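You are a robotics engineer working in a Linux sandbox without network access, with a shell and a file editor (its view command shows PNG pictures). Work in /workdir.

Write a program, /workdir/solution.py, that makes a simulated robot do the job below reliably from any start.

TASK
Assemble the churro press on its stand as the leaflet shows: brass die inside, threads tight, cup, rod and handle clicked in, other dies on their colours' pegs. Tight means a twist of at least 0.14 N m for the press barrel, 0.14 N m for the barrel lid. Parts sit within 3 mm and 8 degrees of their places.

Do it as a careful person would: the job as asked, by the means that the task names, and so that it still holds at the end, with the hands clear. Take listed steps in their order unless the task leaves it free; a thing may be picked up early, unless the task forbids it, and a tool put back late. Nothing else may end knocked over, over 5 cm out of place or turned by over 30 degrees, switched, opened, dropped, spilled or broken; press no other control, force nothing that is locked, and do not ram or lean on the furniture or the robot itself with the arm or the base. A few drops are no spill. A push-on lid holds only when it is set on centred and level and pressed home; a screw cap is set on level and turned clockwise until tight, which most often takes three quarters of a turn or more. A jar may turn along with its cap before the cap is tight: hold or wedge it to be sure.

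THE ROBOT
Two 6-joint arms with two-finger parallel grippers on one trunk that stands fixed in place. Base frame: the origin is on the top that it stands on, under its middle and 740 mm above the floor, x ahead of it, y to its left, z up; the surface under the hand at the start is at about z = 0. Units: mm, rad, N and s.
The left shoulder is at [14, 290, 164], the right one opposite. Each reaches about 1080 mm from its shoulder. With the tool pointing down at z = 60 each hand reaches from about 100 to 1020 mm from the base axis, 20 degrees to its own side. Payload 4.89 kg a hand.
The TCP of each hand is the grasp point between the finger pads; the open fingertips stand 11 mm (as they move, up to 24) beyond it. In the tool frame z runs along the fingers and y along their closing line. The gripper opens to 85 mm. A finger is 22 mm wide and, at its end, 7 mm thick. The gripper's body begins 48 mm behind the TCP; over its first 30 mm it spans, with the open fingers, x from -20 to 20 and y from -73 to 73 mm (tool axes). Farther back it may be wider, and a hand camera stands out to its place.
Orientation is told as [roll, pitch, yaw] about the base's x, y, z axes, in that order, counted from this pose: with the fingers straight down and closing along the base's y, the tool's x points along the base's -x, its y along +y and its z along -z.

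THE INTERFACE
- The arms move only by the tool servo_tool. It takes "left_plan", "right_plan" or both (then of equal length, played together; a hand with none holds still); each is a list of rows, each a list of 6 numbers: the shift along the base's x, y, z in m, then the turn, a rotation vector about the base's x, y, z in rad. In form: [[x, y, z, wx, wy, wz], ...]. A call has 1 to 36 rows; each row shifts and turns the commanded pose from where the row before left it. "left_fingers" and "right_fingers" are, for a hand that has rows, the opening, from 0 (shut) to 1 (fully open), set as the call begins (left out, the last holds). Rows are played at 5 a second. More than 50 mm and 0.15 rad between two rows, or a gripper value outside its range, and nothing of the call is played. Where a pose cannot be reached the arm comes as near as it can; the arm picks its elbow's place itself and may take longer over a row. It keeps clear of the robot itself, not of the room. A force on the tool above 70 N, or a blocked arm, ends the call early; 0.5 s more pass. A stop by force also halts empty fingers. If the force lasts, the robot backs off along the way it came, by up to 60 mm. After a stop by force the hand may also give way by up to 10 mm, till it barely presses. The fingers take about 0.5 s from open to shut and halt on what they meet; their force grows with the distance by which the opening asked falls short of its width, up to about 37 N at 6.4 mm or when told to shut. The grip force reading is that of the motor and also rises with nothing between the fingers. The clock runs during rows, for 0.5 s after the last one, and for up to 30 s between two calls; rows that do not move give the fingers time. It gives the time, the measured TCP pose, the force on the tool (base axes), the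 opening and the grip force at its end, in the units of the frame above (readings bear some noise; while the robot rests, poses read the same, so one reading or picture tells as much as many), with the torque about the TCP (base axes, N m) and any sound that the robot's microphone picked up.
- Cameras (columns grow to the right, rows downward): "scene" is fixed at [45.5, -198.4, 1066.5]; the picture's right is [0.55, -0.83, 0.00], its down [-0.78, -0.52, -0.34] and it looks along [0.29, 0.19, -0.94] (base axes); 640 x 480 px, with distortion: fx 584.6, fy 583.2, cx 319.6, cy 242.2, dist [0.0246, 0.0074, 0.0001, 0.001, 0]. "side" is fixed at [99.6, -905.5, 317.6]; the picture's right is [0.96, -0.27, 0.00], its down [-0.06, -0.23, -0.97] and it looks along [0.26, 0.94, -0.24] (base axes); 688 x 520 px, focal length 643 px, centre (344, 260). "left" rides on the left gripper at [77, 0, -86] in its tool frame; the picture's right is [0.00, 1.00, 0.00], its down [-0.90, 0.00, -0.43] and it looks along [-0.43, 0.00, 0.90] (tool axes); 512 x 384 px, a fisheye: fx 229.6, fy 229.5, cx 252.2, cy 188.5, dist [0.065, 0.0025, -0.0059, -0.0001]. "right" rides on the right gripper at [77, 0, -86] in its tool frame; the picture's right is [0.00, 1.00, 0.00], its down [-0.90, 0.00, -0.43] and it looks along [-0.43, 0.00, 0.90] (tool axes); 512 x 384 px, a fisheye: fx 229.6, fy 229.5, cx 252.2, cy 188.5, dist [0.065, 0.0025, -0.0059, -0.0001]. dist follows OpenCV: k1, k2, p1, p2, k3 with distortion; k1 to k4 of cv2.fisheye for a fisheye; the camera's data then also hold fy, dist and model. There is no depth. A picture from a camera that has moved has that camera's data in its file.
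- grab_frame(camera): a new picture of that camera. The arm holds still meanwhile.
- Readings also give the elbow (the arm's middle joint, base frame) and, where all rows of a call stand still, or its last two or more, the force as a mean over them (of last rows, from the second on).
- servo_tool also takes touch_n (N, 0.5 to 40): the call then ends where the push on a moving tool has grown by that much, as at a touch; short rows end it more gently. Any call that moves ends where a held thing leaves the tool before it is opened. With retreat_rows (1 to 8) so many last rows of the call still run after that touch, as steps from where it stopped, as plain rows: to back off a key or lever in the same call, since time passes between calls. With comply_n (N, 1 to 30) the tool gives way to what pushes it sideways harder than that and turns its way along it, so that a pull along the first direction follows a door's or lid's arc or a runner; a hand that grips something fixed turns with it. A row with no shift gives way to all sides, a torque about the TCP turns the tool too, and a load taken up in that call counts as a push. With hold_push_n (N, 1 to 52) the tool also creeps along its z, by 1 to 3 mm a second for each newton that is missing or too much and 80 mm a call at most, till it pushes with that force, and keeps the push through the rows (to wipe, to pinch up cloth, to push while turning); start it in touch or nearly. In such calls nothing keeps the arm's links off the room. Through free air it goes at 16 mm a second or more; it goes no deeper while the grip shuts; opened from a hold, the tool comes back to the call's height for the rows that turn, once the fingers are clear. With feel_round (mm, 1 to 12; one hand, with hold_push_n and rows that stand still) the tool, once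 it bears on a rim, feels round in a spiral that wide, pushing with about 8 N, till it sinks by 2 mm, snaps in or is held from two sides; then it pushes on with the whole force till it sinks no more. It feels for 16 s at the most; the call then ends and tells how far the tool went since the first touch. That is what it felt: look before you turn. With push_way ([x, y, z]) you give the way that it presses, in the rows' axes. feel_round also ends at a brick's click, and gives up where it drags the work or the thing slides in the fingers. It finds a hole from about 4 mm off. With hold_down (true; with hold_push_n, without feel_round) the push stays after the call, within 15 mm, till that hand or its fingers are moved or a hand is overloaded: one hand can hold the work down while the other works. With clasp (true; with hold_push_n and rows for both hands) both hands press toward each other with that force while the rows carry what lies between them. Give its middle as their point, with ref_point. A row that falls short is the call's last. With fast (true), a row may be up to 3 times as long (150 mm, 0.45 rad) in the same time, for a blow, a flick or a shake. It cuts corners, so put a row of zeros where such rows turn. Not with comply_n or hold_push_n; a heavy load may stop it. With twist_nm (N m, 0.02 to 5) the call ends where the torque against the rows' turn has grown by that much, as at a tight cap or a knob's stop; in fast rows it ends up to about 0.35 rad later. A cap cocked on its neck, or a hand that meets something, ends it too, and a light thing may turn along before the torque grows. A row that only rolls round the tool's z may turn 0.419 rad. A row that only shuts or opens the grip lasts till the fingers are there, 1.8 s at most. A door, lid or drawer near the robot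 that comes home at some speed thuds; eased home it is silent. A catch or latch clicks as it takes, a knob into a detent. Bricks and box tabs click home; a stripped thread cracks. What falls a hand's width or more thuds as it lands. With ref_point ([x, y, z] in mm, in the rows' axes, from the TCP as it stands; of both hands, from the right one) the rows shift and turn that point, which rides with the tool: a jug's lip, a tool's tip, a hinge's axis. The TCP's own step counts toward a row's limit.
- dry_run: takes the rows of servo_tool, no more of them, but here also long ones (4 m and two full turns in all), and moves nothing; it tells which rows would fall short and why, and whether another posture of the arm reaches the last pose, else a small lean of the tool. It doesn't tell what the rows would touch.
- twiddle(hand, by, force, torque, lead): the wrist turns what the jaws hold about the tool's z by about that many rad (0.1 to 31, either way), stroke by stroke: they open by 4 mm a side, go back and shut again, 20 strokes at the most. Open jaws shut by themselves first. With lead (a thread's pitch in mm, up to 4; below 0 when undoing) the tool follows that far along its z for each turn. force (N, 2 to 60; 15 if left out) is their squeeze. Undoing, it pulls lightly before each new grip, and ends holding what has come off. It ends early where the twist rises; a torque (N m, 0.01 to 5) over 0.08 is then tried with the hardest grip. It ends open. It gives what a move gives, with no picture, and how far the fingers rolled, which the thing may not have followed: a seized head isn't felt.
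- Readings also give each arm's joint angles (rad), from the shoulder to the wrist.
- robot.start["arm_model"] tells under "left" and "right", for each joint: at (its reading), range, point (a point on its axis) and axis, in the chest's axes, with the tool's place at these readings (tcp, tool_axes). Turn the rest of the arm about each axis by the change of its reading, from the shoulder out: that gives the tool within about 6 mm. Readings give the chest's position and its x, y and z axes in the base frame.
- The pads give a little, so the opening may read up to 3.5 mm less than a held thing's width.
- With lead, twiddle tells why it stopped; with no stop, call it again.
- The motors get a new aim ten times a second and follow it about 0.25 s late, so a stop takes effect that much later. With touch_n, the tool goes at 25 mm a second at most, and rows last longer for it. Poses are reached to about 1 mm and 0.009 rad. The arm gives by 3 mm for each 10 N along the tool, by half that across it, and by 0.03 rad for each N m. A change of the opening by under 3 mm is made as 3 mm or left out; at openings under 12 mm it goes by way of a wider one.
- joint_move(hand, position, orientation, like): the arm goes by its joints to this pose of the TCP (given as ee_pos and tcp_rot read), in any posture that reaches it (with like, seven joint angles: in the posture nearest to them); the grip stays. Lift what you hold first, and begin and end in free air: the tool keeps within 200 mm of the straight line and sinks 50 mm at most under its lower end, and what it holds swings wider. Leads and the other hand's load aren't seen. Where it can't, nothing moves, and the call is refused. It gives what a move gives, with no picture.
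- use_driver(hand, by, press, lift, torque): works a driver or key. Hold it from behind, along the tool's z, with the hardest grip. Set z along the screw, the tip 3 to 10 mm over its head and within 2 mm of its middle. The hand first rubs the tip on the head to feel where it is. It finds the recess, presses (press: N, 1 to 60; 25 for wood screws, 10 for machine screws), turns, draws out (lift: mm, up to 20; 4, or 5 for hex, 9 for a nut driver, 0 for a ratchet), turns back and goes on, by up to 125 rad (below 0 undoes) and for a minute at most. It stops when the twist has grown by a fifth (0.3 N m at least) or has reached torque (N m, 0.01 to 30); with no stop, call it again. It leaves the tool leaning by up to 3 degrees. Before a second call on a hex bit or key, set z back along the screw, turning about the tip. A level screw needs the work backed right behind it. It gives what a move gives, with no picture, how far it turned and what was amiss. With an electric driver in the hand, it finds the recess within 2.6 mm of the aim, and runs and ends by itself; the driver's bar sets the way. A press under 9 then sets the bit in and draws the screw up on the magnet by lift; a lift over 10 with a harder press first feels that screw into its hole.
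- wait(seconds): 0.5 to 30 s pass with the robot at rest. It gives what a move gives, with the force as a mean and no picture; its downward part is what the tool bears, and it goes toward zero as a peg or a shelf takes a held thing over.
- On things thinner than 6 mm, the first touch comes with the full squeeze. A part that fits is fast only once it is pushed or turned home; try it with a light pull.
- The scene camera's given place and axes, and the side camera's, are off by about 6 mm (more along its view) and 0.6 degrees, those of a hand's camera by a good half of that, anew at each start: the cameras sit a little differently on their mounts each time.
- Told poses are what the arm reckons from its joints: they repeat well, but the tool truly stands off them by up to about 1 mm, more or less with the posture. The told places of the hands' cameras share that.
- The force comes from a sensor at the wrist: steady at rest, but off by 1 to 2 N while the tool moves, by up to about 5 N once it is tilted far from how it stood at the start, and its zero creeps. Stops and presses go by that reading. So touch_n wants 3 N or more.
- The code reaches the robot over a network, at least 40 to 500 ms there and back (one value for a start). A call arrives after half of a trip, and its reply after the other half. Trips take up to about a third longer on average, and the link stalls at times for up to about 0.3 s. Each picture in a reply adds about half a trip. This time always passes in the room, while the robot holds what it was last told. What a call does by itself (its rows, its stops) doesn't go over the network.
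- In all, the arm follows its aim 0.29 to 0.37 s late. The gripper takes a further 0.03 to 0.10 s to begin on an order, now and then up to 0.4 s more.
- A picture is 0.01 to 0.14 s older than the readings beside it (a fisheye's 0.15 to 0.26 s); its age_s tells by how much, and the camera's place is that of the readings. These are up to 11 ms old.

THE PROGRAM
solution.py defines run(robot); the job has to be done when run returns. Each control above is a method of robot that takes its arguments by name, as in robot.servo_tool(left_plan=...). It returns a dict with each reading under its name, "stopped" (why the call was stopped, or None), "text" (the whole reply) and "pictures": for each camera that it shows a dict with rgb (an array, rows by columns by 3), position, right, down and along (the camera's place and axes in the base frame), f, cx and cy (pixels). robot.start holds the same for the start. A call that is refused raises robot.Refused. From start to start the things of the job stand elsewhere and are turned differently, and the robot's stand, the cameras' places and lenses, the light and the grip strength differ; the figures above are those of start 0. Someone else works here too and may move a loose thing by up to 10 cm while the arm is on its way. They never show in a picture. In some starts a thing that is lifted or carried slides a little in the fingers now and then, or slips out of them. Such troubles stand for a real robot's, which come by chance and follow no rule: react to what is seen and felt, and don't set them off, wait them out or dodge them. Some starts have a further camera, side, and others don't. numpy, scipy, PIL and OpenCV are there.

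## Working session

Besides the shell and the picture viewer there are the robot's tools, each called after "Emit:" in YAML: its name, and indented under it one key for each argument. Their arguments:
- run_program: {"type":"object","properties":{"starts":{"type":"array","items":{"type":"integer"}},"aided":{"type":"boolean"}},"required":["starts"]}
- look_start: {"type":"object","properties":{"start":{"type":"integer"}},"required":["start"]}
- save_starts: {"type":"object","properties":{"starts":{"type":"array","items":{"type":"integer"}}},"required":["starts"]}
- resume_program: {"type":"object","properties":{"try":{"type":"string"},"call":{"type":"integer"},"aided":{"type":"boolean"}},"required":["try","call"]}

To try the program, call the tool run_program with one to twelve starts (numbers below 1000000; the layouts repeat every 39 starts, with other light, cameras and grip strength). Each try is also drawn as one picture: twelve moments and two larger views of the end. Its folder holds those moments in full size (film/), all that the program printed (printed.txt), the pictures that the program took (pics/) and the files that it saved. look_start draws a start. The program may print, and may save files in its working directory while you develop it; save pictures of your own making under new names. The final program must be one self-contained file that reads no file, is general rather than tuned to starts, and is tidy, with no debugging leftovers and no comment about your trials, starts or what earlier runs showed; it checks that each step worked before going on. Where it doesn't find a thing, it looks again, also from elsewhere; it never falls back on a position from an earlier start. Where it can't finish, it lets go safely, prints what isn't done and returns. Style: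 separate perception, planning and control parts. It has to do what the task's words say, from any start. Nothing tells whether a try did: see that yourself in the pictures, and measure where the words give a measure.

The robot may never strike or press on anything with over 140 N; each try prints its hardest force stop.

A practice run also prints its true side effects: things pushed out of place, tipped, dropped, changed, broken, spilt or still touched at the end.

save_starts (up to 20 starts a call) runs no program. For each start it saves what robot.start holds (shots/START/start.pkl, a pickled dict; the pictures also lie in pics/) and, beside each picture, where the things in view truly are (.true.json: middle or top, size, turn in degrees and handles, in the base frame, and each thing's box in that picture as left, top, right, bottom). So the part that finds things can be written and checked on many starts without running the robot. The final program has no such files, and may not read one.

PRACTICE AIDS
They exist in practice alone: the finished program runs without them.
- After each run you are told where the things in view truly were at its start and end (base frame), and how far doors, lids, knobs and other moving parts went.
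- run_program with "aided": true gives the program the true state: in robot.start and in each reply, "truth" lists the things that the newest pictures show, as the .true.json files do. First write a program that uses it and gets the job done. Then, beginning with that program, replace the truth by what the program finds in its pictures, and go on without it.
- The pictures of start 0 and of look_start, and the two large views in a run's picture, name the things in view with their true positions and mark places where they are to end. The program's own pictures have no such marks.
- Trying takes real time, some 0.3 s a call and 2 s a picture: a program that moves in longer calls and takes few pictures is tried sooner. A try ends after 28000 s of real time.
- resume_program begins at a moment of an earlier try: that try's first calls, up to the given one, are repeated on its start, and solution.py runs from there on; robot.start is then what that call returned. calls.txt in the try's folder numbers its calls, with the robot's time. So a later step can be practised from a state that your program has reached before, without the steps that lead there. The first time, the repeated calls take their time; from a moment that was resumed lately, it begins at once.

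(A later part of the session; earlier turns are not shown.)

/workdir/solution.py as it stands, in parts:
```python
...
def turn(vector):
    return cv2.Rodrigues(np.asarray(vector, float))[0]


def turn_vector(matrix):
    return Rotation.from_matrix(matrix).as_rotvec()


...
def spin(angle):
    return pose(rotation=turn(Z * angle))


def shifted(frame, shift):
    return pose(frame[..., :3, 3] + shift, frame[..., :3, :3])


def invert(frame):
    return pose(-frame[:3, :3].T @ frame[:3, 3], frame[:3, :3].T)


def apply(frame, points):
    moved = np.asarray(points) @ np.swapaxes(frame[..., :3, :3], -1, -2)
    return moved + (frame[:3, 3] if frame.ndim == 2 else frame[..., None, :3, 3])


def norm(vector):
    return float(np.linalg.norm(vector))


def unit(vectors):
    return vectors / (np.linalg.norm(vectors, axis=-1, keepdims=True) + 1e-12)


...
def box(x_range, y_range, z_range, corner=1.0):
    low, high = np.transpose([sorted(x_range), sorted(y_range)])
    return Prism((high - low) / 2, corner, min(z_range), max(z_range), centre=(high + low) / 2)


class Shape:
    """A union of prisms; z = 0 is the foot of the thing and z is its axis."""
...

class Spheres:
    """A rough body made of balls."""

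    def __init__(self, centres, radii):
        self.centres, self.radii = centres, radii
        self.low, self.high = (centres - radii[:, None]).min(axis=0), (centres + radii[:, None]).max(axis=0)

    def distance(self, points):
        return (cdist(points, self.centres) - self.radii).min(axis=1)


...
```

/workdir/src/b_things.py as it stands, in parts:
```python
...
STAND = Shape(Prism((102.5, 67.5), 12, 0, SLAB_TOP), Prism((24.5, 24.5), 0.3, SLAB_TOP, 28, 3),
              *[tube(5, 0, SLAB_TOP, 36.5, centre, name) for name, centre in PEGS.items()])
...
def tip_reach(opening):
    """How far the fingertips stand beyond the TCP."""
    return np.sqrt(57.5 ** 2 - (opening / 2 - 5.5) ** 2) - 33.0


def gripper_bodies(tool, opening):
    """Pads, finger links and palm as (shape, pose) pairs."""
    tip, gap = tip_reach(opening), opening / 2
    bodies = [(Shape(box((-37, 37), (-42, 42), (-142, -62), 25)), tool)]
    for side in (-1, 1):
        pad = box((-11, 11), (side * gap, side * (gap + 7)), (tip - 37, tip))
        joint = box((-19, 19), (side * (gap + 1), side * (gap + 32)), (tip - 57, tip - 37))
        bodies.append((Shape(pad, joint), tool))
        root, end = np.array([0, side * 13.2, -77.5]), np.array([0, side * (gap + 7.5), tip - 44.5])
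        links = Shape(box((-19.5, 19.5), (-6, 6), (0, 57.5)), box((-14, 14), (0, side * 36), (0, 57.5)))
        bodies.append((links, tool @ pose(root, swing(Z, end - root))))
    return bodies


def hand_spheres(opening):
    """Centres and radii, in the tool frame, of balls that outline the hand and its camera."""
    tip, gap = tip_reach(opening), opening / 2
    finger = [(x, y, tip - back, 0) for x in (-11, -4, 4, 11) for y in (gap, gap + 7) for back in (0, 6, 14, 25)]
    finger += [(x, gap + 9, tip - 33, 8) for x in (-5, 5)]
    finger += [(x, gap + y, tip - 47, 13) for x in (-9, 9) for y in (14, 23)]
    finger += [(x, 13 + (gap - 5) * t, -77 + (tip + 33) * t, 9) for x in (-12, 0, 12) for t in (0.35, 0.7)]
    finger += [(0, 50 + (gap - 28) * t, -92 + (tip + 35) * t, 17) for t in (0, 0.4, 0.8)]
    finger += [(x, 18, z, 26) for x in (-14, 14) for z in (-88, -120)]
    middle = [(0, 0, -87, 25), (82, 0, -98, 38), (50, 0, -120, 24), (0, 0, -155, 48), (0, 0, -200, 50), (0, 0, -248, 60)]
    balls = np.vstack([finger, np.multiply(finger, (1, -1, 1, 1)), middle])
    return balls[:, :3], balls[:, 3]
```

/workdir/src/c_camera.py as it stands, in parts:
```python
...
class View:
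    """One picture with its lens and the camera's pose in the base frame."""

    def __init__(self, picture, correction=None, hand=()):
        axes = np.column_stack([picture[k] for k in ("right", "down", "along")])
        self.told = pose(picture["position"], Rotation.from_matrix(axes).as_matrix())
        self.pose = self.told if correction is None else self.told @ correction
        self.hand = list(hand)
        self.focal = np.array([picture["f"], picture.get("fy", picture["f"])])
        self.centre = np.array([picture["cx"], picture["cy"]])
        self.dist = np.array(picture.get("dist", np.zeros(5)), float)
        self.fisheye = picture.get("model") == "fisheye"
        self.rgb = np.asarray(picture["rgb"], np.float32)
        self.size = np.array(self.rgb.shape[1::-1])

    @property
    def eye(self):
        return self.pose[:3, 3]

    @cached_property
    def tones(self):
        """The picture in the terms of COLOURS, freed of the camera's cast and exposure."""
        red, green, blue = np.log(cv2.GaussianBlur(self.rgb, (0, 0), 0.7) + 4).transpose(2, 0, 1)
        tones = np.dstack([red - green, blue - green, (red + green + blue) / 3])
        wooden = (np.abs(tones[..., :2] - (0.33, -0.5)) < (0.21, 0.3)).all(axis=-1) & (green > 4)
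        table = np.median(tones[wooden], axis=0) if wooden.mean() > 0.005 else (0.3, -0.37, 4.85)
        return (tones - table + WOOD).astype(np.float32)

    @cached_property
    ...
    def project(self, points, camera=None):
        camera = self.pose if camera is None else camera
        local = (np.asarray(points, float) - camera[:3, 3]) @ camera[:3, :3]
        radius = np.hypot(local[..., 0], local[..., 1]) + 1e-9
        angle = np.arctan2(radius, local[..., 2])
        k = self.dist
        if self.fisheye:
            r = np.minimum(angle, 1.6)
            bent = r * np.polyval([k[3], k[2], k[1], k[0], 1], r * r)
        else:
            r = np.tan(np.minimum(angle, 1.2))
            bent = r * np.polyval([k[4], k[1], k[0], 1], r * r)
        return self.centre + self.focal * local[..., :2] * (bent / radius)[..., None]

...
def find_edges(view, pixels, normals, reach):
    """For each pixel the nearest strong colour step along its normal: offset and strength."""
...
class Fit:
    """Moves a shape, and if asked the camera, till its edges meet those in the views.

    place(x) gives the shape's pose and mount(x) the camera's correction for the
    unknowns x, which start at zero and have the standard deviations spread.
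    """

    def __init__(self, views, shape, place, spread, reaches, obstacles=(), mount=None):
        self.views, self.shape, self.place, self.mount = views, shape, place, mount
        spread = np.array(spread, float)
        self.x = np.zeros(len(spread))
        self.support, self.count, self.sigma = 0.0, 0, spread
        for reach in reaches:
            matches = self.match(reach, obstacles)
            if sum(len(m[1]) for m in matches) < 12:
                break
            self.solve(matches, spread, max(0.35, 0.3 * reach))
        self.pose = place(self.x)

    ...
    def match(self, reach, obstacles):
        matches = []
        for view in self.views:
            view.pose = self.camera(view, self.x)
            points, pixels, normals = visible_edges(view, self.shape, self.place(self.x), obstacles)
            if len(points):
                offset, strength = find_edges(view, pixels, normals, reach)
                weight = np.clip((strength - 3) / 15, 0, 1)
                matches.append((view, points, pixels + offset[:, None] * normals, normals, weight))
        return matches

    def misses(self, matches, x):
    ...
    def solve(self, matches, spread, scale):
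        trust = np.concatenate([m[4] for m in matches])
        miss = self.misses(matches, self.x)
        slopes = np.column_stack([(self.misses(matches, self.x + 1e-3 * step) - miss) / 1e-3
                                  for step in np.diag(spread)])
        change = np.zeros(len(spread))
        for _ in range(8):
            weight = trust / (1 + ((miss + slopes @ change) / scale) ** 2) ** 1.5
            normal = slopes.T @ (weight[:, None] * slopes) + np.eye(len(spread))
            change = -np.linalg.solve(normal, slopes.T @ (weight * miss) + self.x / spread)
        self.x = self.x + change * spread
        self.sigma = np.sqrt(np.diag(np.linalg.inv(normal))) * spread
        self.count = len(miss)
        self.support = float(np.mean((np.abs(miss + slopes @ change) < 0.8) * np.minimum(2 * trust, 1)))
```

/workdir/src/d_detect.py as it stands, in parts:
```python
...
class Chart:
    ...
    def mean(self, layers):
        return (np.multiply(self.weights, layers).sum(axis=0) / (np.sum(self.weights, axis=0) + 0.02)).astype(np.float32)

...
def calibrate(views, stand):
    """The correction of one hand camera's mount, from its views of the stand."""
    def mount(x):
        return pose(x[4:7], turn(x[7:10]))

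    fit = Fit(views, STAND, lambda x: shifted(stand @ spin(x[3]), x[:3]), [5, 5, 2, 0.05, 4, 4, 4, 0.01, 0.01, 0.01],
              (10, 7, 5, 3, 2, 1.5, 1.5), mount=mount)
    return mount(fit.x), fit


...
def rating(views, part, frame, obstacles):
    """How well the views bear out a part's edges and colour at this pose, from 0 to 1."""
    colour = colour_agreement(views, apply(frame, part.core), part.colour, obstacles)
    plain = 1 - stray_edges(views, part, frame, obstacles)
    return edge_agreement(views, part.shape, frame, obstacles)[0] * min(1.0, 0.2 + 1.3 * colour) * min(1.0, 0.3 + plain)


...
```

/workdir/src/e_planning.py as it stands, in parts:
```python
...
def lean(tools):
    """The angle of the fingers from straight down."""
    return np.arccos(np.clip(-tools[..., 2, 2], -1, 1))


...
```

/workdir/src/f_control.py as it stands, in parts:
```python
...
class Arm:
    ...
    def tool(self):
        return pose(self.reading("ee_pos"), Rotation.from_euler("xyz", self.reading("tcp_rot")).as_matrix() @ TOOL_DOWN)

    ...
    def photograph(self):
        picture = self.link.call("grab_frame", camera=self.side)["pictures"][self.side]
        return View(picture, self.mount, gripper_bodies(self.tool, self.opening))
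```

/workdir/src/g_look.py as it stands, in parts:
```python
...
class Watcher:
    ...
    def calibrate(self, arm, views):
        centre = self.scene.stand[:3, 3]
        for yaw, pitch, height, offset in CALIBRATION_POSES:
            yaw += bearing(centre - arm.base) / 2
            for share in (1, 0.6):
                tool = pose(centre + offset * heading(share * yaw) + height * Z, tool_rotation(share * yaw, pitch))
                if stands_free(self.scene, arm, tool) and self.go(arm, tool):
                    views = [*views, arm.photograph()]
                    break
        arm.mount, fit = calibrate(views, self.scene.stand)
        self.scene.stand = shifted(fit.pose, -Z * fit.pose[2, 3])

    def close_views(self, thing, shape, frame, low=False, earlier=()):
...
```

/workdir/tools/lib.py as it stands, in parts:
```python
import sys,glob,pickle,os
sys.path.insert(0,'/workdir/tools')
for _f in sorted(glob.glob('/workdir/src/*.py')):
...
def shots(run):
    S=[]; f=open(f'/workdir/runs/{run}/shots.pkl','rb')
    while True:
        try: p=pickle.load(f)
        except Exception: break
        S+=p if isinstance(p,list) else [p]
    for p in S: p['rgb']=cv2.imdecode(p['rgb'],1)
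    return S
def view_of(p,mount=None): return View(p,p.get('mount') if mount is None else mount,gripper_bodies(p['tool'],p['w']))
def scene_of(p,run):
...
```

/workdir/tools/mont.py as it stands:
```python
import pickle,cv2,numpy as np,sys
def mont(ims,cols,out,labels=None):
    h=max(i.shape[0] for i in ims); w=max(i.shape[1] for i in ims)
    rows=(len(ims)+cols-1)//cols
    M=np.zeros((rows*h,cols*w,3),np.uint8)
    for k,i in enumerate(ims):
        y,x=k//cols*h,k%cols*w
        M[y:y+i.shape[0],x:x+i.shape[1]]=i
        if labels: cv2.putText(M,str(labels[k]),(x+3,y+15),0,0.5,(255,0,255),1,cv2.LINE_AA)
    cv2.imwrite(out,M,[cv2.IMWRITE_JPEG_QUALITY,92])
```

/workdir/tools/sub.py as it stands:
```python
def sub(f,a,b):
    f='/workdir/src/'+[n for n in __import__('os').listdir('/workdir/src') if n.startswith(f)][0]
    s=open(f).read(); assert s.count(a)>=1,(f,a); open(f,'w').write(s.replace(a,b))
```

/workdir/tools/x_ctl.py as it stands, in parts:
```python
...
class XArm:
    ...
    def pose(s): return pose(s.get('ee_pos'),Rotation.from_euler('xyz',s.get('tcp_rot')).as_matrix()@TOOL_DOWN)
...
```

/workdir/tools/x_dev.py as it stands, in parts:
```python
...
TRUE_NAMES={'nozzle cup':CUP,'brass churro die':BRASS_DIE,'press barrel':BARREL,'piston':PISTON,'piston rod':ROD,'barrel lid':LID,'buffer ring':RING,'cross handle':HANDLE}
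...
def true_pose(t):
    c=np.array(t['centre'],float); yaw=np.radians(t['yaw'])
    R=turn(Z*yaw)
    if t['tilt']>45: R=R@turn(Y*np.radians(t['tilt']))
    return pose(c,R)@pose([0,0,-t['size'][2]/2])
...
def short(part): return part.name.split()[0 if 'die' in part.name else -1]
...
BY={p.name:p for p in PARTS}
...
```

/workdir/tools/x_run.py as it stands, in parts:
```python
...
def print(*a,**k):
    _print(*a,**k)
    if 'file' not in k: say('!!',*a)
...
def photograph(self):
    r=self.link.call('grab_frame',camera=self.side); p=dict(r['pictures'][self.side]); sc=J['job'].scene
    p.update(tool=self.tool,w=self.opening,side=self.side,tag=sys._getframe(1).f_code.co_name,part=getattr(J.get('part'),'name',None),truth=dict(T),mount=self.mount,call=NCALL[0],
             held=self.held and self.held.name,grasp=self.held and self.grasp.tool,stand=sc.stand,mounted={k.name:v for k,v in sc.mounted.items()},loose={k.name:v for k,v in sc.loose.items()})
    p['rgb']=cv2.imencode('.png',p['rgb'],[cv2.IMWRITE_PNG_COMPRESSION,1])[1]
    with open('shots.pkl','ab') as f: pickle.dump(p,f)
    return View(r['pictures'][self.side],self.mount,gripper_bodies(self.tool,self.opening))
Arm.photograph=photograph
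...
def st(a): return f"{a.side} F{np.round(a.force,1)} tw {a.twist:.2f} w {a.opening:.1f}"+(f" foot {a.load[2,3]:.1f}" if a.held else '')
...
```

View /workdir/view/a.jpg

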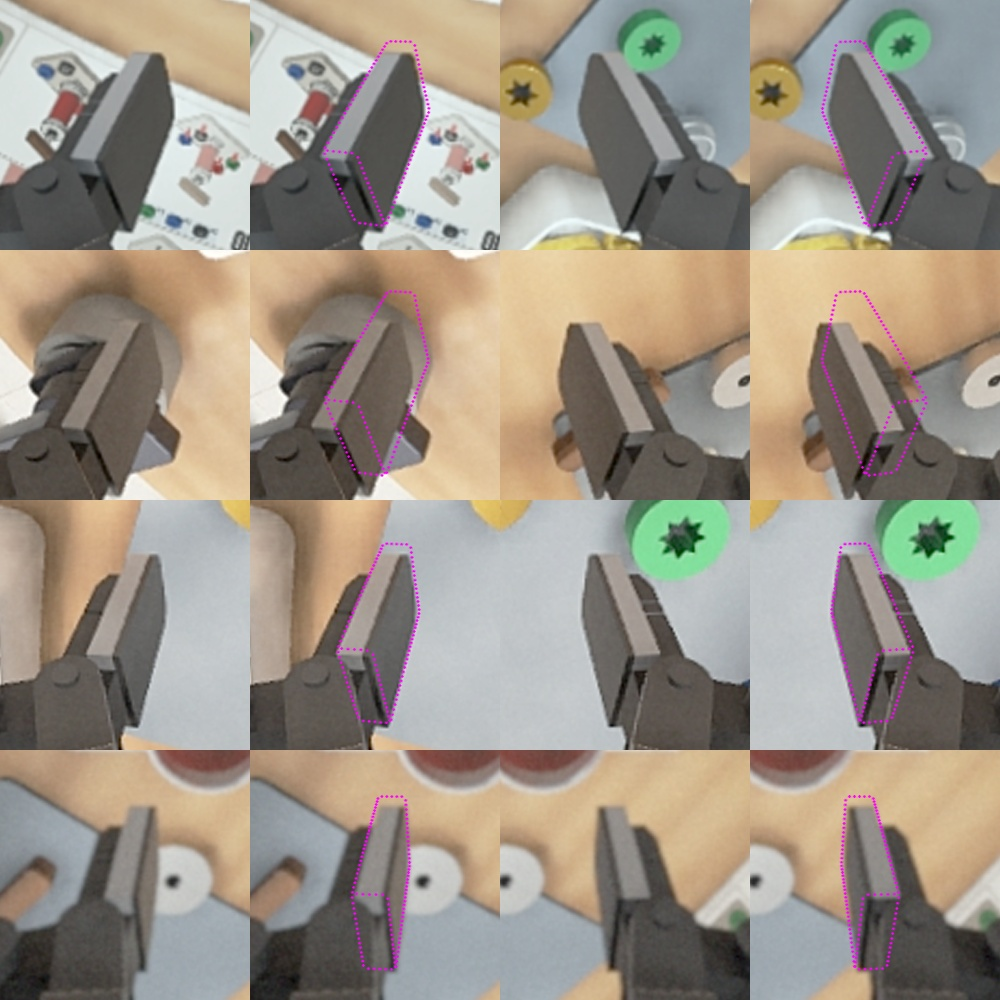

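```bash
cd /workdir; cat > tools/t7.py <<'E'
from lib import *
def strips(w,yi=1.5,yo=7,L=37,dz=0):
    tip,g=tip_reach(w)+dz,w/2
    return Shape(*[box((10.9,11),(s*(g+yi),s*(g+yo)),(tip-L,tip),0.04) for s in(-1,1)])
def lines(w,yi,yo,L):
    # points and tangents of the strip outlines
    tip,g=tip_reach(w),w/2; P=[];T=[];K=[]
    for s in(-1,1):
        for k,y in enumerate((yi,yo)):
            for z in np.linspace(tip-L+2,tip-2,16): P.append((11,s*(g+y),z));T.append(Z);K.append(k)
        for k,z in enumerate((tip,tip-L)):
            for y in np.linspace(yi+1.2,yo-1.2,4): P.append((11,s*(g+y),z));T.append(Y);K.append(2+k)
    return np.array(P,float),np.array(T),np.array(K)
from scipy.optimize import least_squares
def fit(ps,mount,dims,free):
    vs=[view_of(p,mount) for p in ps]
    x=np.zeros(3+3)
    def pts(p,x):
        d=np.array(dims)+x[3:]*free
        P,T,K=lines(p['w'],*d); return apply(p['tool'],P+x[:3]),T@p['tool'][:3,:3].T,K
    for reach in (6,4,2,1.5,1.5):
        M=[]
        for p,v in zip(ps,vs):
            P,T,K=pts(p,x); px=v.project(P); al=unit(v.project(P+.2*T)-px); n=al[:,::-1]*[1,-1]
            o,s=find_edges(v,px,n,reach); M.append((px+o[:,None]*n,n,np.clip((s-3)/15,0,1)))
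        def res(x): return np.concatenate([((v.project(pts(p,x)[0])-m[0])*m[1]).sum(1)*m[2] for p,v,m in zip(ps,vs,M)]+[x*0.02])
        r=least_squares(res,x,loss='cauchy',f_scale=max(.35,.3*reach)); x=r.x
    return x,np.mean(np.abs(r.fun)<.5)
if __name__=='__main__':
  for run in ('018_start0','018_start1','018_start4'):
    S=shots(run)
    for side in('left','right'):
        Q=[p for p in S if p['side']==side and not p['held']]
        mount=Q[-1]['mount']
        print(run,side,'mount t',mount[:3,3].round(1),'r',np.degrees(turn_vector(mount[:3,:3])).round(2))
        big=[p for p in Q if p['w']>84][2:10]; small=sorted([p for p in Q if p['w']<60],key=lambda p:p['w'])[:5]
        for name,ps in (('open',big),('small',small),('both',big+small)):
            if ps:
                x,s=fit(ps,mount,(1.5,7,37),np.array([1,1,1])*(name=='both'))
                print('   ',name,[round(p['w']) for p in ps][-5:],x.round(2),round(s,2))
E
cd tools; python3 t7.py
```

```text
018_start0 left mount t [ 3.8 -5.  -1.6] r [-0.13  0.05  0.15]
    open [85, 85, 85, 85, 85] [ 0.17  0.28 -1.82  0.    0.    0.  ] 0.56
    small [16, 50, 50, 50, 50] [-0.58  0.14 -1.37  0.    0.    0.  ] 0.57
    both [16, 50, 50, 50, 50] [ 0.89  0.26 -5.69 -0.28 -0.73 -3.14] 0.63
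018_start0 right mount t [-1.9 -1.6 -1.5] r [-0.28  0.25  0.19]
    open [85, 85, 85, 85, 85] [ 0.08 -0.79  0.42  0.    0.    0.  ] 0.72
    small [20, 28, 28, 34, 35] [-0.06 -0.45  1.12  0.    0.    0.  ] 0.71
    both [20, 28, 28, 34, 35] [ 0.26 -0.65 -2.56  0.06 -0.22 -2.94] 0.63
018_start1 left mount t [ 0.5 -1.9  3.9] r [ 0.41  0.13 -0.17]
    open [85, 85, 85, 85, 85] [-0.92  0.34 -1.19  0.    0.    0.  ] 0.45
    small [50, 56, 56, 56, 56] [-0.71 -0.28 -0.73  0.    0.    0.  ] 0.58
    both [50, 56, 56, 56, 56] [-2.29 -0.02 -1.78  1.08  0.82 -2.1 ] 0.42
018_start1 right mount t [ 0.5  0.3 -0.3] r [ 0.17  0.18 -0.1 ]
    open [85, 85, 85, 85, 85] [-0.    0.62 -0.75  0.    0.    0.  ] 0.6
    small [22, 28, 28, 33, 35] [-0.1   0.79 -0.53  0.    0.    0.  ] 0.64
    both [22, 28, 28, 33, 35] [ 0.03  0.71 -3.68  0.08 -0.13 -2.92] 0.6
018_start4 left mount t [ 1.9 -0.  -0.3] r [-0.19 -0.15  0.23]
    open [85, 85, 85, 85, 85] [ 0.9   0.3  -0.24  0.    0.    0.  ] 0.52
    small [40, 49, 50, 50, 50] [ 0.46  0.47 -1.32  0.    0.    0.  ] 0.62
    both [40, 49, 50, 50, 50] [ 1.36  0.41 -3.93 -0.22 -0.53 -3.23] 0.51
018_start4 right mount t [2.1 0.4 1.7] r [ 0.23 -0.4  -0.15]
    open [85, 85, 85, 85, 85] [-0.34  1.73 -1.09  0.    0.    0.  ] 0.57
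    small [22, 28, 28, 35, 35] [-0.59  1.57 -0.67  0.    0.    0.  ] 0.54
    both [22, 28, 28, 35, 35] [-0.12  1.7  -4.06  0.06 -0.3  -2.83] 0.6
```

```bash
cd /workdir; cat > tools/t8.py <<'E'
from t7 import *
import t7
_l=t7.lines
def lines2(w,yi,yo,L):
    P,T,K=_l(w,yi,yo,L); return P-[0,0,3.3],T,K
t7.lines=lines2
A=[]
for run in ('018_start0','018_start1','018_start4'):
    S=shots(run)
    for side in('left','right'):
        Q=[p for p in S if p['side']==side and not p['held']]
        mount=Q[-1]['mount']
        big=[p for p in Q if p['w']>84][2:10]; small=sorted([p for p in Q if p['w']<60],key=lambda p:p['w'])[:5]
        print(run,side,*[f"{fit(ps,mount,(1.5,6.75,34),np.zeros(3))[0][:3].round(2)}" for ps in(big,small)],'single sd',np.std([fit([p],mount,(1.5,6.75,34),np.zeros(3))[0][:3] for p in big],axis=0).round(2),fit(big+small,mount,(1.5,6.75,34),np.ones(3)))
E
cd tools; python3 t8.py
```

```text
018_start0 left [ 0.36  0.29 -1.65] [-0.22  0.17 -1.34] single sd [0.36 0.28 0.27] (array([ 0.89,  0.26, -2.39, -0.28, -0.48, -0.15]), np.float64(0.6347992351816444))
018_start0 right [ 0.27 -0.78  0.53] [ 0.42 -0.46  0.82] single sd [0.22 0.22 0.26] (array([ 0.26, -0.65,  0.74,  0.06,  0.03,  0.06]), np.float64(0.6252390057361377))
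018_start1 left [-0.69  0.44 -0.99] [-0.46 -0.32 -0.64] single sd [0.41 0.47 0.25] (array([-2.26, -0.03,  1.48,  1.06,  1.05,  0.89]), np.float64(0.4196940726577438))
018_start1 right [ 0.22  0.6  -0.64] [ 0.31  0.81 -0.74] single sd [0.31 0.2  0.24] (array([ 0.03,  0.71, -0.38,  0.08,  0.12,  0.08]), np.float64(0.6022944550669216))
018_start4 left [ 1.13  0.29 -0.18] [0.81 0.48 0.15] single sd [0.49 0.46 0.21] (array([ 1.36,  0.41, -0.63, -0.22, -0.28, -0.23]), np.float64(0.5105162523900574))
018_start4 right [-0.14  1.76 -0.9 ] [ 0.01  1.58 -1.02] single sd [0.26 0.3  0.23] (array([-0.12,  1.7 , -0.76,  0.06, -0.05,  0.17]), np.float64(0.595602294455067))
```

```bash
cd /workdir; cp -r src old/src_ctx3; cat tools/sub.py; cat > /tmp/e1.py <<'E'
import sys; sys.path.insert(0,'/workdir/tools')
from sub import sub
sub('a_','''class Spheres:''','''class Outline:
    """Straight edges, each given by its two ends."""

    def __init__(self, lines):
        self.starts, self.ways = np.array(lines)[:, 0], np.diff(lines, axis=1)[:, 0]

    def edges(self, eye, spacing):
        shares = np.linspace(0.2, 0.8, 8)
        return np.vstack([self.starts + share * self.ways for share in shares]), np.tile(unit(self.ways), (len(shares), 1))


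class Spheres:''')
sub('b_','''def gripper_bodies(tool, opening):''','''def finger_strips():
    """The light side faces of the open fingers, in the tool frame."""
    corners = np.array([(11.2, 44, 7.3), (11.2, 49.25, 7.3), (11.2, 49.25, -26.7), (11.2, 44, -26.7)])
    return Outline([(corners[k - 1] * side, corners[k] * side) for k in range(4) for side in ((1, 1, 1), (1, -1, 1))])


def gripper_bodies(tool, opening):''')
sub('b_','''    finger += [(x, 18, z, 26) for x in (-14, 14) for z in (-88, -120)]
''','''    finger += [(x, 18, z, 26) for x in (-14, 14) for z in (-88, -120)]
    finger += [(x, y, z, 20) for x, y in ((-37, 10), (-27, 30), (30, 25)) for z in (-97, -122)]
''')
sub('c_','''    def __init__(self, picture, correction=None, hand=()):
        axes = np.column_stack([picture[k] for k in ("right", "down", "along")])
        self.told = pose(picture["position"], Rotation.from_matrix(axes).as_matrix())
        self.pose = self.told if correction is None else self.told @ correction
        self.hand = list(hand)
''','''    def __init__(self, picture, mount, tool, opening):
        axes = np.column_stack([picture[k] for k in ("right", "down", "along")])
        self.told = pose(picture["position"], Rotation.from_matrix(axes).as_matrix())
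        self.pose = self.told @ mount
        self.tool, self.hand = tool, gripper_bodies(tool, opening)
''')
sub('c_','''    """One picture with its lens and the camera's pose in the base frame."""''','''    """One picture of a hand camera, with its lens and its pose in the base frame."""''')
sub('c_','''        self.dist = np.array(picture.get("dist", np.zeros(5)), float)
        self.fisheye = picture.get("model") == "fisheye"
''','''        self.dist = np.array(picture["dist"], float)
''')
sub('c_','''        k = self.dist
        if self.fisheye:
            r = np.minimum(angle, 1.6)
            bent = r * np.polyval([k[3], k[2], k[1], k[0], 1], r * r)
        else:
            r = np.tan(np.minimum(angle, 1.2))
            bent = r * np.polyval([k[4], k[1], k[0], 1], r * r)
''','''        angle = np.minimum(angle, 1.6)
        bent = angle * np.polyval([*self.dist[3::-1], 1], angle * angle)
''')
sub('c_','''        angle = np.arctan2(radius, local[..., 2])
        angle = np.minimum(angle, 1.6)
''','''        angle = np.minimum(np.arctan2(radius, local[..., 2]), 1.6)
''')
sub('c_','''        if self.fisheye:
            inside &= np.linalg.norm(pixels - self.centre, axis=-1) < 0.49 * self.size[0] - border
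        return inside
''','''        return inside & (np.linalg.norm(pixels - self.centre, axis=-1) < 0.49 * self.size[0] - border)
''')
sub('c_','''    @cached_property
    def tones(self):''','''    def of_hand(self):
        """The same view in the tool frame, with nothing hidden."""
        view = copy.copy(self)
        view.told, view.hand = invert(self.tool) @ self.told, []
        return view

    @cached_property
    def tones(self):''')
sub('c_','''    unknowns x, which start at zero and have the standard deviations spread.
    """

    def __init__(self, views, shape, place, spread, reaches, obstacles=(), mount=None):
        self.views, self.shape, self.place, self.mount = views, shape, place, mount
''','''    unknowns x, which start at zero and have the standard deviations spread.
    With a focus, the edges near that point of the shape count most.
    """

    def __init__(self, views, shape, place, spread, reaches, obstacles=(), mount=None, focus=None):
        self.views, self.shape, self.place, self.mount, self.focus = views, shape, place, mount, focus
''')
sub('c_','''                weight = np.clip((strength - 3) / 15, 0, 1)
''','''                weight = np.clip((strength - 3) / 15, 0, 1)
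                if self.focus is not None:
                    weight /= (1 + np.square(points - self.focus).sum(axis=1) / 30 ** 2) ** 2
''')
sub('c_','''        self.support, self.count, self.sigma = 0.0, 0, spread
''','''        self.support = 0.0
''')
sub('c_','''        self.sigma = np.sqrt(np.diag(np.linalg.inv(normal))) * spread
        self.count = len(miss)
''','')
sub('d_','''    """The correction of one hand camera's mount, from its views of the stand."""
    def mount(x):
        return pose(x[4:7], turn(x[7:10]))

    fit = Fit(views, STAND, lambda x: shifted(stand @ spin(x[3]), x[:3]), [5, 5, 2, 0.05, 4, 4, 4, 0.01, 0.01, 0.01],
              (10, 7, 5, 3, 2, 1.5, 1.5), mount=mount)
    return mount(fit.x), fit
''','''    """The correction of one hand camera's mount and the stand's pose, from views of the stand and the open fingers."""
    def by_stand(first, frame, play, reaches):
        def mount(x):
            return first @ pose(pivot + x[4:7], turn(x[7:])) @ pose(-pivot)

        pivot = apply(invert(views[0].told @ first) @ views[0].tool, 11 * X - 10 * Z)
        fit = Fit(views, STAND, lambda x: shifted(frame @ spin(x[3]), x[:3]), [5, 5, 2, 0.05, *[play] * 3, *[0.01] * 3],
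                  reaches, mount=mount)
        return mount(fit.x), fit.pose

    rough, stand = by_stand(np.eye(4), stand, 4, (10, 7, 5, 3, 2))
    fit = Fit([view.of_hand() for view in views], finger_strips(), lambda x: pose(), (2, 2, 2), (5, 3, 2, 1.5, 1.5),
              mount=lambda x: rough @ pose(x))
    return by_stand(rough @ pose(fit.x), stand, 0.01, (3, 2, 1.5, 1.5)) if fit.support > 0.4 else (rough, stand)
''')
sub('f_','''        return View(picture, self.mount, gripper_bodies(self.tool, self.opening))''','''        return View(picture, self.mount, self.tool, self.opening)''')
sub('g_','''        arm.mount, fit = calibrate(views, self.scene.stand)
        self.scene.stand = shifted(fit.pose, -Z * fit.pose[2, 3])
''','''        arm.mount, stand = calibrate(views, self.scene.stand)
        self.scene.stand = shifted(stand, -Z * stand[2, 3])
''')
E
python3 /tmp/e1.py
sed -i "s/def view_of(p,mount=None): return View(p,p.get('mount') if mount is None else mount,gripper_bodies(p\['tool'\],p\['w'\]))/def view_of(p,mount=None): return View(p,p.get('mount',np.eye(4)) if mount is None else mount,p['tool'],p['w'])/" tools/lib.py
sed -i "s/self.mount,gripper_bodies(self.tool,self.opening))/self.mount,self.tool,self.opening)/" tools/x_run.py
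cat > tools/t9.py <<'E'
from lib import *
NAME={p:k for k,p in TRUE_NAMES.items()}
def recal(run):
    S=shots(run); M={}
    for side in('left','right'):
        Q=[p for p in S if p['side']==side and p['tag'] in('overview','calibrate') and p['part'] is None]
        M[side],st=calibrate([view_of(p,np.eye(4)) for p in Q],[p for p in S if p['tag']=='calibrate'][0]['stand'])
        old=[p for p in S if p['side']==side][-1]['mount']
        if __name__=='__main__': print(run,side,len(Q),M[side][:3,3],np.degrees(turn_vector(M[side][:3,:3])),'old',old[:3,3],np.degrees(turn_vector(old[:3,:3])),'stand',st[:3,3]-true_pose(Q[-1]['truth']['marble stand'])[:3,3])
    for p in S: p['mount']=M[p['side']]
    return S
if __name__=='__main__':
  for run in ('018_start0','018_start1','018_start4'):
    S=recal(run); seen=set()
    for p in S:
        if p['tag']=='hover' and p['held'] not in seen:
            seen.add(p['held']); part=BY[p['held']]; v=view_of(p); inner=invert(p['grasp']); tool=p['tool']
            f=Fit([v],part.shape,lambda x: tool@pose(x[:3],turn(Y*x[3]))@inner,(2,1,2,.04),(3,2,1.5))
            t=p['truth'][NAME[part]]
            print('  ',p['side'][0],short(part).ljust(7),'grasp y',round(apply(inner,part.shape.middle)[1],1),'slid',apply(invert(tool)@f.pose,part.shape.middle)-apply(inner,part.shape.middle)*(1,0,1),round(np.degrees(f.x[3]),1),'true tilt',t['tilt'],'sup',round(f.support,2),'rating',round(rating([v],part,f.pose,()),2))
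E
cd tools; python3 t9.py
```

```text
def sub(f,a,b):
    f='/workdir/src/'+[n for n in __import__('os').listdir('/workdir/src') if n.startswith(f)][0]
    s=open(f).read(); assert s.count(a)>=1,(f,a); open(f,'w').write(s.replace(a,b))
018_start0 left 8 [ 3.36 -5.13 -0.54] [-0.08  0.1   0.11] old [ 3.76 -4.97 -1.57] [-0.13  0.05  0.15] stand [ 0.49  0.03 -0.39]
018_start0 right 8 [-0.92 -1.12 -2.36] [-0.26  0.15  0.1 ] old [-1.86 -1.55 -1.47] [-0.28  0.25  0.19] stand [ 1.06 -0.48 -0.23]
   l cup     grasp y 0.0 slid [-0.29 -0.27  0.53] -0.1 true tilt 0 sup 0.55 rating 0.52
   l brass   grasp y -0.4 slid [0.07 0.04 0.15] 0.6 true tilt 0 sup 0.81 rating 0.59
   r barrel  grasp y -0.4 slid [ 1.19 -0.18 -0.96] -0.3 true tilt 1 sup 0.68 rating 0.52
   r piston  grasp y -0.2 slid [-1.23  0.33  0.32] -2.8 true tilt 0 sup 0.71 rating 0.21
   r rod     grasp y 0.8 slid [-1.29 -0.04 -0.29] -0.7 true tilt 0 sup 0.63 rating 0.09
   r lid     grasp y -0.5 slid [-0.92  0.49 -0.13] -0.3 true tilt 0 sup 0.59 rating 0.51
   r ring    grasp y 0.8 slid [-0.28  0.86 -0.27] -1.4 true tilt 1 sup 0.56 rating 0.43
   l black   grasp y -0.9 slid [ 0.13 -0.36  0.6 ] 0.8 true tilt 0 sup 0.67 rating 0.47
   l blue    grasp y 0.6 slid [-0.46 -0.47  1.59] -0.8 true tilt 0 sup 0.83 rating 0.63
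   l green   grasp y -0.2 slid [-1.15 -0.34  1.16] 1.1 true tilt 1 sup 0.79 rating 0.52
   l red     grasp y -0.6 slid [-1.4   0.3   1.37] 0.2 true tilt 0 sup 0.91 rating 0.65
018_start1 left 8 [-0.03 -3.53  4.34] [ 0.16  0.2  -0.14] old [ 0.51 -1.9   3.9 ] [ 0.41  0.13 -0.17] stand [ 1.19  0.63 -0.74]
018_start1 right 8 [-0.18  0.32 -0.02] [ 0.18  0.29 -0.04] old [ 0.55  0.33 -0.27] [ 0.17  0.18 -0.1 ] stand [0.02 0.39 0.16]
   l cup     grasp y -0.5 slid [ 0.46 -0.2   0.79] 0.1 true tilt 0 sup 0.49 rating 0.48
   l brass   grasp y -0.0 slid [ 0.55 -0.64 -0.3 ] 1.8 true tilt 0 sup 0.71 rating 0.54
   r barrel  grasp y 0.1 slid [0.52 0.56 0.  ] 0.7 true tilt 1 sup 0.55 rating 0.45
   r piston  grasp y 0.1 slid [-0.35 -0.05  0.31] -1.8 true tilt 0 sup 0.75 rating 0.25
   r rod     grasp y -0.2 slid [-0.63  0.35  0.82] -0.5 true tilt 0 sup 0.63 rating 0.2
   r lid     grasp y -0.0 slid [-0.28  0.13 -0.19] 1.3 true tilt 1 sup 0.66 rating 0.56
   r ring    grasp y -0.1 slid [0.06 0.35 0.78] -0.7 true tilt 2 sup 0.69 rating 0.49
   r handle  grasp y 0.5 slid [-0.19  0.37  3.85] -1.1 true tilt 0 sup 0.84 rating 0.71
   l black   grasp y 0.0 slid [-0.19 -0.8   0.88] 0.6 true tilt 0 sup 0.66 rating 0.47
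   l blue    grasp y 0.0 slid [ 0.28 -0.89  0.46] 0.1 true tilt 0 sup 0.82 rating 0.54
   l green   grasp y -0.2 slid [-0.09  0.52  1.41] -0.9 true tilt 0 sup 0.82 rating 0.59
   l red     grasp y 0.5 slid [-0.18 -0.35  0.88] -0.5 true tilt 0 sup 0.98 rating 0.76
018_start4 left 8 [ 1.55  1.3  -0.22] [ 0.05 -0.1   0.21] old [ 1.92 -0.03 -0.31] [-0.19 -0.15  0.23] stand [-0.8  -1.21  0.3 ]
018_start4 right 8 [-0.06 -0.48  2.28] [ 0.02 -0.19 -0.04] old [2.06 0.42 1.74] [ 0.23 -0.4  -0.15] stand [-0.4  -0.   -0.16]
   l cup     grasp y -0.0 slid [-1.81 -0.69  0.26] -0.9 true tilt 0 sup 0.56 rating 0.55
   l brass   grasp y 0.0 slid [-0.47  0.68 -0.92] -3.6 true tilt 10 sup 0.63 rating 0.5
   r barrel  grasp y 0.1 slid [ 0.9  -0.26  0.61] -0.2 true tilt 1 sup 0.64 rating 0.55
   r piston  grasp y -0.6 slid [-0.17  0.12  0.24] -3.0 true tilt 1 sup 0.73 rating 0.31
   r rod     grasp y -0.2 slid [-0.21 -0.6   0.09] -0.6 true tilt 0 sup 0.73 rating 0.14
   r lid     grasp y -0.8 slid [-0.06 -0.65  0.02] -0.1 true tilt 7 sup 0.44 rating 0.42
   r ring    grasp y -0.2 slid [ 0.69 -0.85 -0.5 ] -0.5 true tilt 0 sup 0.53 rating 0.4
   l handle  grasp y -0.1 slid [-0.69  0.1   1.87] -0.3 true tilt 0 sup 0.64 rating 0.42
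   l black   grasp y 0.3 slid [-0.66 -0.07  0.57] 1.2 true tilt 0 sup 0.69 rating 0.49
   r blue    grasp y -0.4 slid [-0.39 -0.45  1.15] -0.9 true tilt 1 sup 0.75 rating 0.57
   l green   grasp y 0.1 slid [-2.64  0.22  0.36] 0.5 true tilt 0 sup 0.71 rating 0.52
   l red     grasp y 0.2 slid [-2.75  0.05  1.04] 0.2 true tilt 0 sup 1.0 rating 0.74
```

```bash
cd /workdir; cat > tools/t10.py <<'E'
from t9 import *
S=recal('018_start4')
for side in('left','right'):
    Q=[p for p in S if p['side']==side]
    A=np.array([ (lambda m: np.append(m[:3,3],turn_vector(m[:3,:3])))(invert(p['tool'])@view_of(p).told) for p in Q]); print(side,A.mean(0),A.std(0)*[1,1,1,57,57,57])
    for p in [p for p in Q if p['w']>84][:14]:
        v=view_of(p).of_hand(); out=[]
        for s in(1,-1):
            c=np.array([(11.2, 44, 7.3), (11.2, 49.25, 7.3), (11.2, 49.25, -26.7), (11.2, 44, -26.7)])*(1,s,1)
            O=Outline([(c[k-1],c[k]) for k in range(4)])
            f=Fit([v],O,lambda x: pose((0,x[0],x[1])),(2,2),(3,2,1.5,1.5)); out+=[*f.x,f.support]
        print('  ',p['tag'][:9],round(p['w'],1),np.round(out,2),'lean',round(np.degrees(lean(p['tool']))))
E
cd tools; python3 t10.py
```

```text
left [ 76.9   -0.1  -86.33  -0.35  -0.35   1.54] [0.48 0.44 0.2  0.05 0.07 0.04]
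   overview 85.0 [ 0.05 -0.02  0.17  0.    0.    0.  ] lean 17
   overview 85.0 [0. 0. 0. 0. 0. 0.] lean 8
   overview 85.0 [ 0.09 -0.02  0.09  0.09  1.09  0.38] lean 26
   overview 85.0 [-0.08 -0.01  0.05  0.07 -1.33  0.33] lean 34
   calibrate 85.0 [ 0.17 -0.45  0.18  0.09 -0.33  0.22] lean 0
   calibrate 85.0 [0. 0. 0. 0. 0. 0.] lean 20
   calibrate 85.0 [0. 0. 0. 0. 0. 0.] lean 0
   calibrate 85.0 [-0.14 -0.06  0.09  0.62 -0.09  0.35] lean 20
   close_vie 85.0 [ 0.49 -0.71  0.5  -0.98  0.44  0.18] lean 0
   close_vie 85.0 [0. 0. 0. 0. 0. 0.] lean 14
   close_vie 85.0 [0. 0. 0. 0. 0. 0.] lean 40
   close_vie 85.0 [0.   0.   0.   0.03 0.47 0.  ] lean 40
   close_vie 85.0 [0. 0. 0. 0. 0. 0.] lean 0
   close_vie 85.0 [0. 0. 0. 0. 0. 0.] lean 0
right [ 76.84   0.2  -85.64  -0.35  -0.35   1.54] [0.32 0.29 0.14 0.06 0.07 0.04]
   overview 85.0 [0. 0. 0. 0. 0. 0.] lean 17
   overview 85.0 [0. 0. 0. 0. 0. 0.] lean 8
   overview 85.0 [0.21 1.06 0.35 0.13 0.05 0.07] lean 26
   overview 85.0 [-0.36 -1.01  0.39 -0.01 -0.08  0.16] lean 34
   calibrate 85.0 [ 0.    0.    0.   -0.42  0.46  0.67] lean 0
   calibrate 85.0 [0. 0. 0. 0. 0. 0.] lean 20
   calibrate 85.0 [0. 0. 0. 0. 0. 0.] lean 0
   calibrate 85.0 [-0.1  -0.28  0.12 -0.03  0.03  0.12] lean 20
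   close_vie 85.0 [0. 0. 0. 0. 0. 0.] lean 1
   close_vie 85.0 [0. 0. 0. 0. 0. 0.] lean 15
   close_vie 84.8 [0. 0. 0. 0. 0. 0.] lean 0
   close_vie 84.8 [0. 0. 0. 0. 0. 0.] lean 14
   close_vie 85.0 [0. 0. 0. 0. 0. 0.] lean 0
   close_vie 85.0 [0. 0. 0. 0. 0. 0.] lean 14
```

```bash
cd /workdir; cat > tools/t10.py <<'E'
from t9 import *
for run in ('018_start4','018_start1'):
  S=recal(run)
  for side in('left','right'):
    Q=[p for p in S if p['side']==side]
    A=np.vstack([np.hstack([p['tool'][:3,:3],np.eye(3)]) for p in Q]); b=np.concatenate([np.array(p['position'])-p['tool'][:3,3] for p in Q])
    x=np.linalg.lstsq(A,b,rcond=None)[0]; r=(b-A@x).reshape(-1,3); print(side,x,r.std(0))
    if run[-1]=='4':
      for p,rr in [(p,rr) for p,rr in zip(Q,r) if p['w']>84][:10]:
        v=view_of(p).of_hand(); out=[]
        for s in(1,-1):
            c=np.array([(11.2, 44, 7.3), (11.2, 49.25, 7.3), (11.2, 49.25, -26.7), (11.2, 44, -26.7)])*(1,s,1)
            O=Outline([(c[k-1],c[k]) for k in range(4)])
            f=Fit([v],O,lambda x: pose((0,x[0],x[1])),(2,2),(3,2,1.5,1.5),mount=lambda x:p['mount']); out+=[*f.x,f.support]
        print('  ',p['tag'][:9],np.round(out,2),'told',v.told[:3,3],'res',rr,p['tool'][:3,3].round(),'lean',round(np.degrees(lean(p['tool']))))
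E
cd tools; python3 t10.py
```

```text
left [ 76.79  -0.06 -86.26  -0.54  -0.33   0.08] [0.16 0.14 0.18]
   overview [-0.09 -0.18  1.    0.05 -0.24  1.  ] told [ 77.21  -0.3  -86.54] res [0.22 0.08 0.31] [450. 449. 320.] lean 17
   overview [ 0.16  0.54  0.97 -0.24  0.31  0.92] told [ 77.67  -0.36 -86.18] res [-0.33  0.03 -0.03] [441. 170. 300.] lean 8
   overview [0.03 0.2  0.98 0.13 0.26 1.  ] told [ 77.42  -0.27 -86.09] res [-0.1   0.12  0.04] [271. 130. 290.] lean 26
   overview [0.03 0.26 1.   0.3  0.17 0.94] told [ 77.19  -0.2  -85.98] res [ 0.06  0.19 -0.09] [331. 380. 290.] lean 34
   calibrate [-1.08 -1.28  0.91  0.82 -1.28  0.81] told [ 76.23  -0.31 -86.25] res [ 0.09 -0.08 -0.09] [325.  -4. 190.] lean 0
   calibrate [-0.7  -0.42  0.97 -0.34 -0.51  1.  ] told [ 77.13  -0.76 -86.5 ] res [-0.14 -0.1   0.03] [326.  24. 190.] lean 20
   calibrate [-0.72 -0.27  1.   -0.18 -0.27  1.  ] told [ 77.03  -0.55 -86.23] res [ 0.11  0.01 -0.11] [357.   8. 190.] lean 0
   calibrate [0.62 0.   0.97 0.87 0.03 0.97] told [ 77.2    0.33 -86.19] res [-0.    0.19 -0.02] [362.  61. 180.] lean 20
   close_vie [ 0.1  -0.96  0.97  1.53 -0.91  0.75] told [ 76.51   0.47 -86.2 ] res [ 0.08 -0.04 -0.14] [415. 305. 125.] lean 0
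   close_vie [ 0.19  0.08  1.   -0.13  0.02  1.  ] told [ 77.69  -0.22 -86.4 ] res [-0.23 -0.16 -0.17] [419. 295. 124.] lean 14
right [ 76.84   0.05 -86.07   0.08   0.37  -0.45] [0.15 0.14 0.12]
   overview [ 0.22 -0.07  1.    0.41 -0.12  1.  ] told [ 76.44   0.6  -85.73] res [0.19 0.18 0.01] [ 450. -450.  320.] lean 17
   overview [-0.01  0.28  1.   -0.1   0.19  1.  ] told [ 76.67   0.29 -85.63] res [ 0.02 -0.13 -0.01] [ 440. -170.  300.] lean 8
   overview [-0.33  0.12  1.   -0.11  0.05  1.  ] told [ 76.53   0.15 -85.56] res [-0.03 -0.27 -0.14] [ 270. -131.  289.] lean 26
   overview [ 0.08 -0.19  1.    0.22 -0.29  0.97] told [ 76.56   0.4  -85.83] res [ 0.   -0.02  0.1 ] [ 330. -381.  290.] lean 34
   calibrate [ 0.01  0.43  1.   -0.4   0.26  0.96] told [ 76.95   0.18 -85.65] res [-0.03 -0.21  0.03] [350.  -6. 189.] lean 0
   calibrate [0.05 0.18 0.93 0.22 0.05 1.  ] told [ 76.5    0.57 -85.51] res [0.1  0.33 0.04] [327.   9. 189.] lean 20
   calibrate [-0.15  0.35  1.    0.04  0.35  1.  ] told [ 76.57   0.41 -85.3 ] res [-0.02  0.08 -0.32] [357.  25. 189.] lean 0
   calibrate [-0.82 -0.33  1.   -0.41 -0.3   1.  ] told [ 76.48  -0.37 -85.71] res [ 0.21 -0.   -0.01] [314.  60. 180.] lean 20
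   close_vie [ 0.05  0.37  1.   -0.03  0.45  1.  ] told [ 76.62   0.29 -85.49] res [ 0.03 -0.06 -0.13] [ 477. -237.  147.] lean 1
   close_vie [-0.29  0.52  1.   -1.1   0.33  1.  ] told [ 77.42  -0.25 -85.7 ] res [-0.18  0.18 -0.06] [ 470. -230.  147.] lean 15
left [ 76.81  -0.01 -86.09   0.65   0.12   0.2 ] [0.17 0.17 0.16]
right [ 76.8   -0.01 -86.03  -0.29  -0.35  -0.44] [0.16 0.17 0.12]
```

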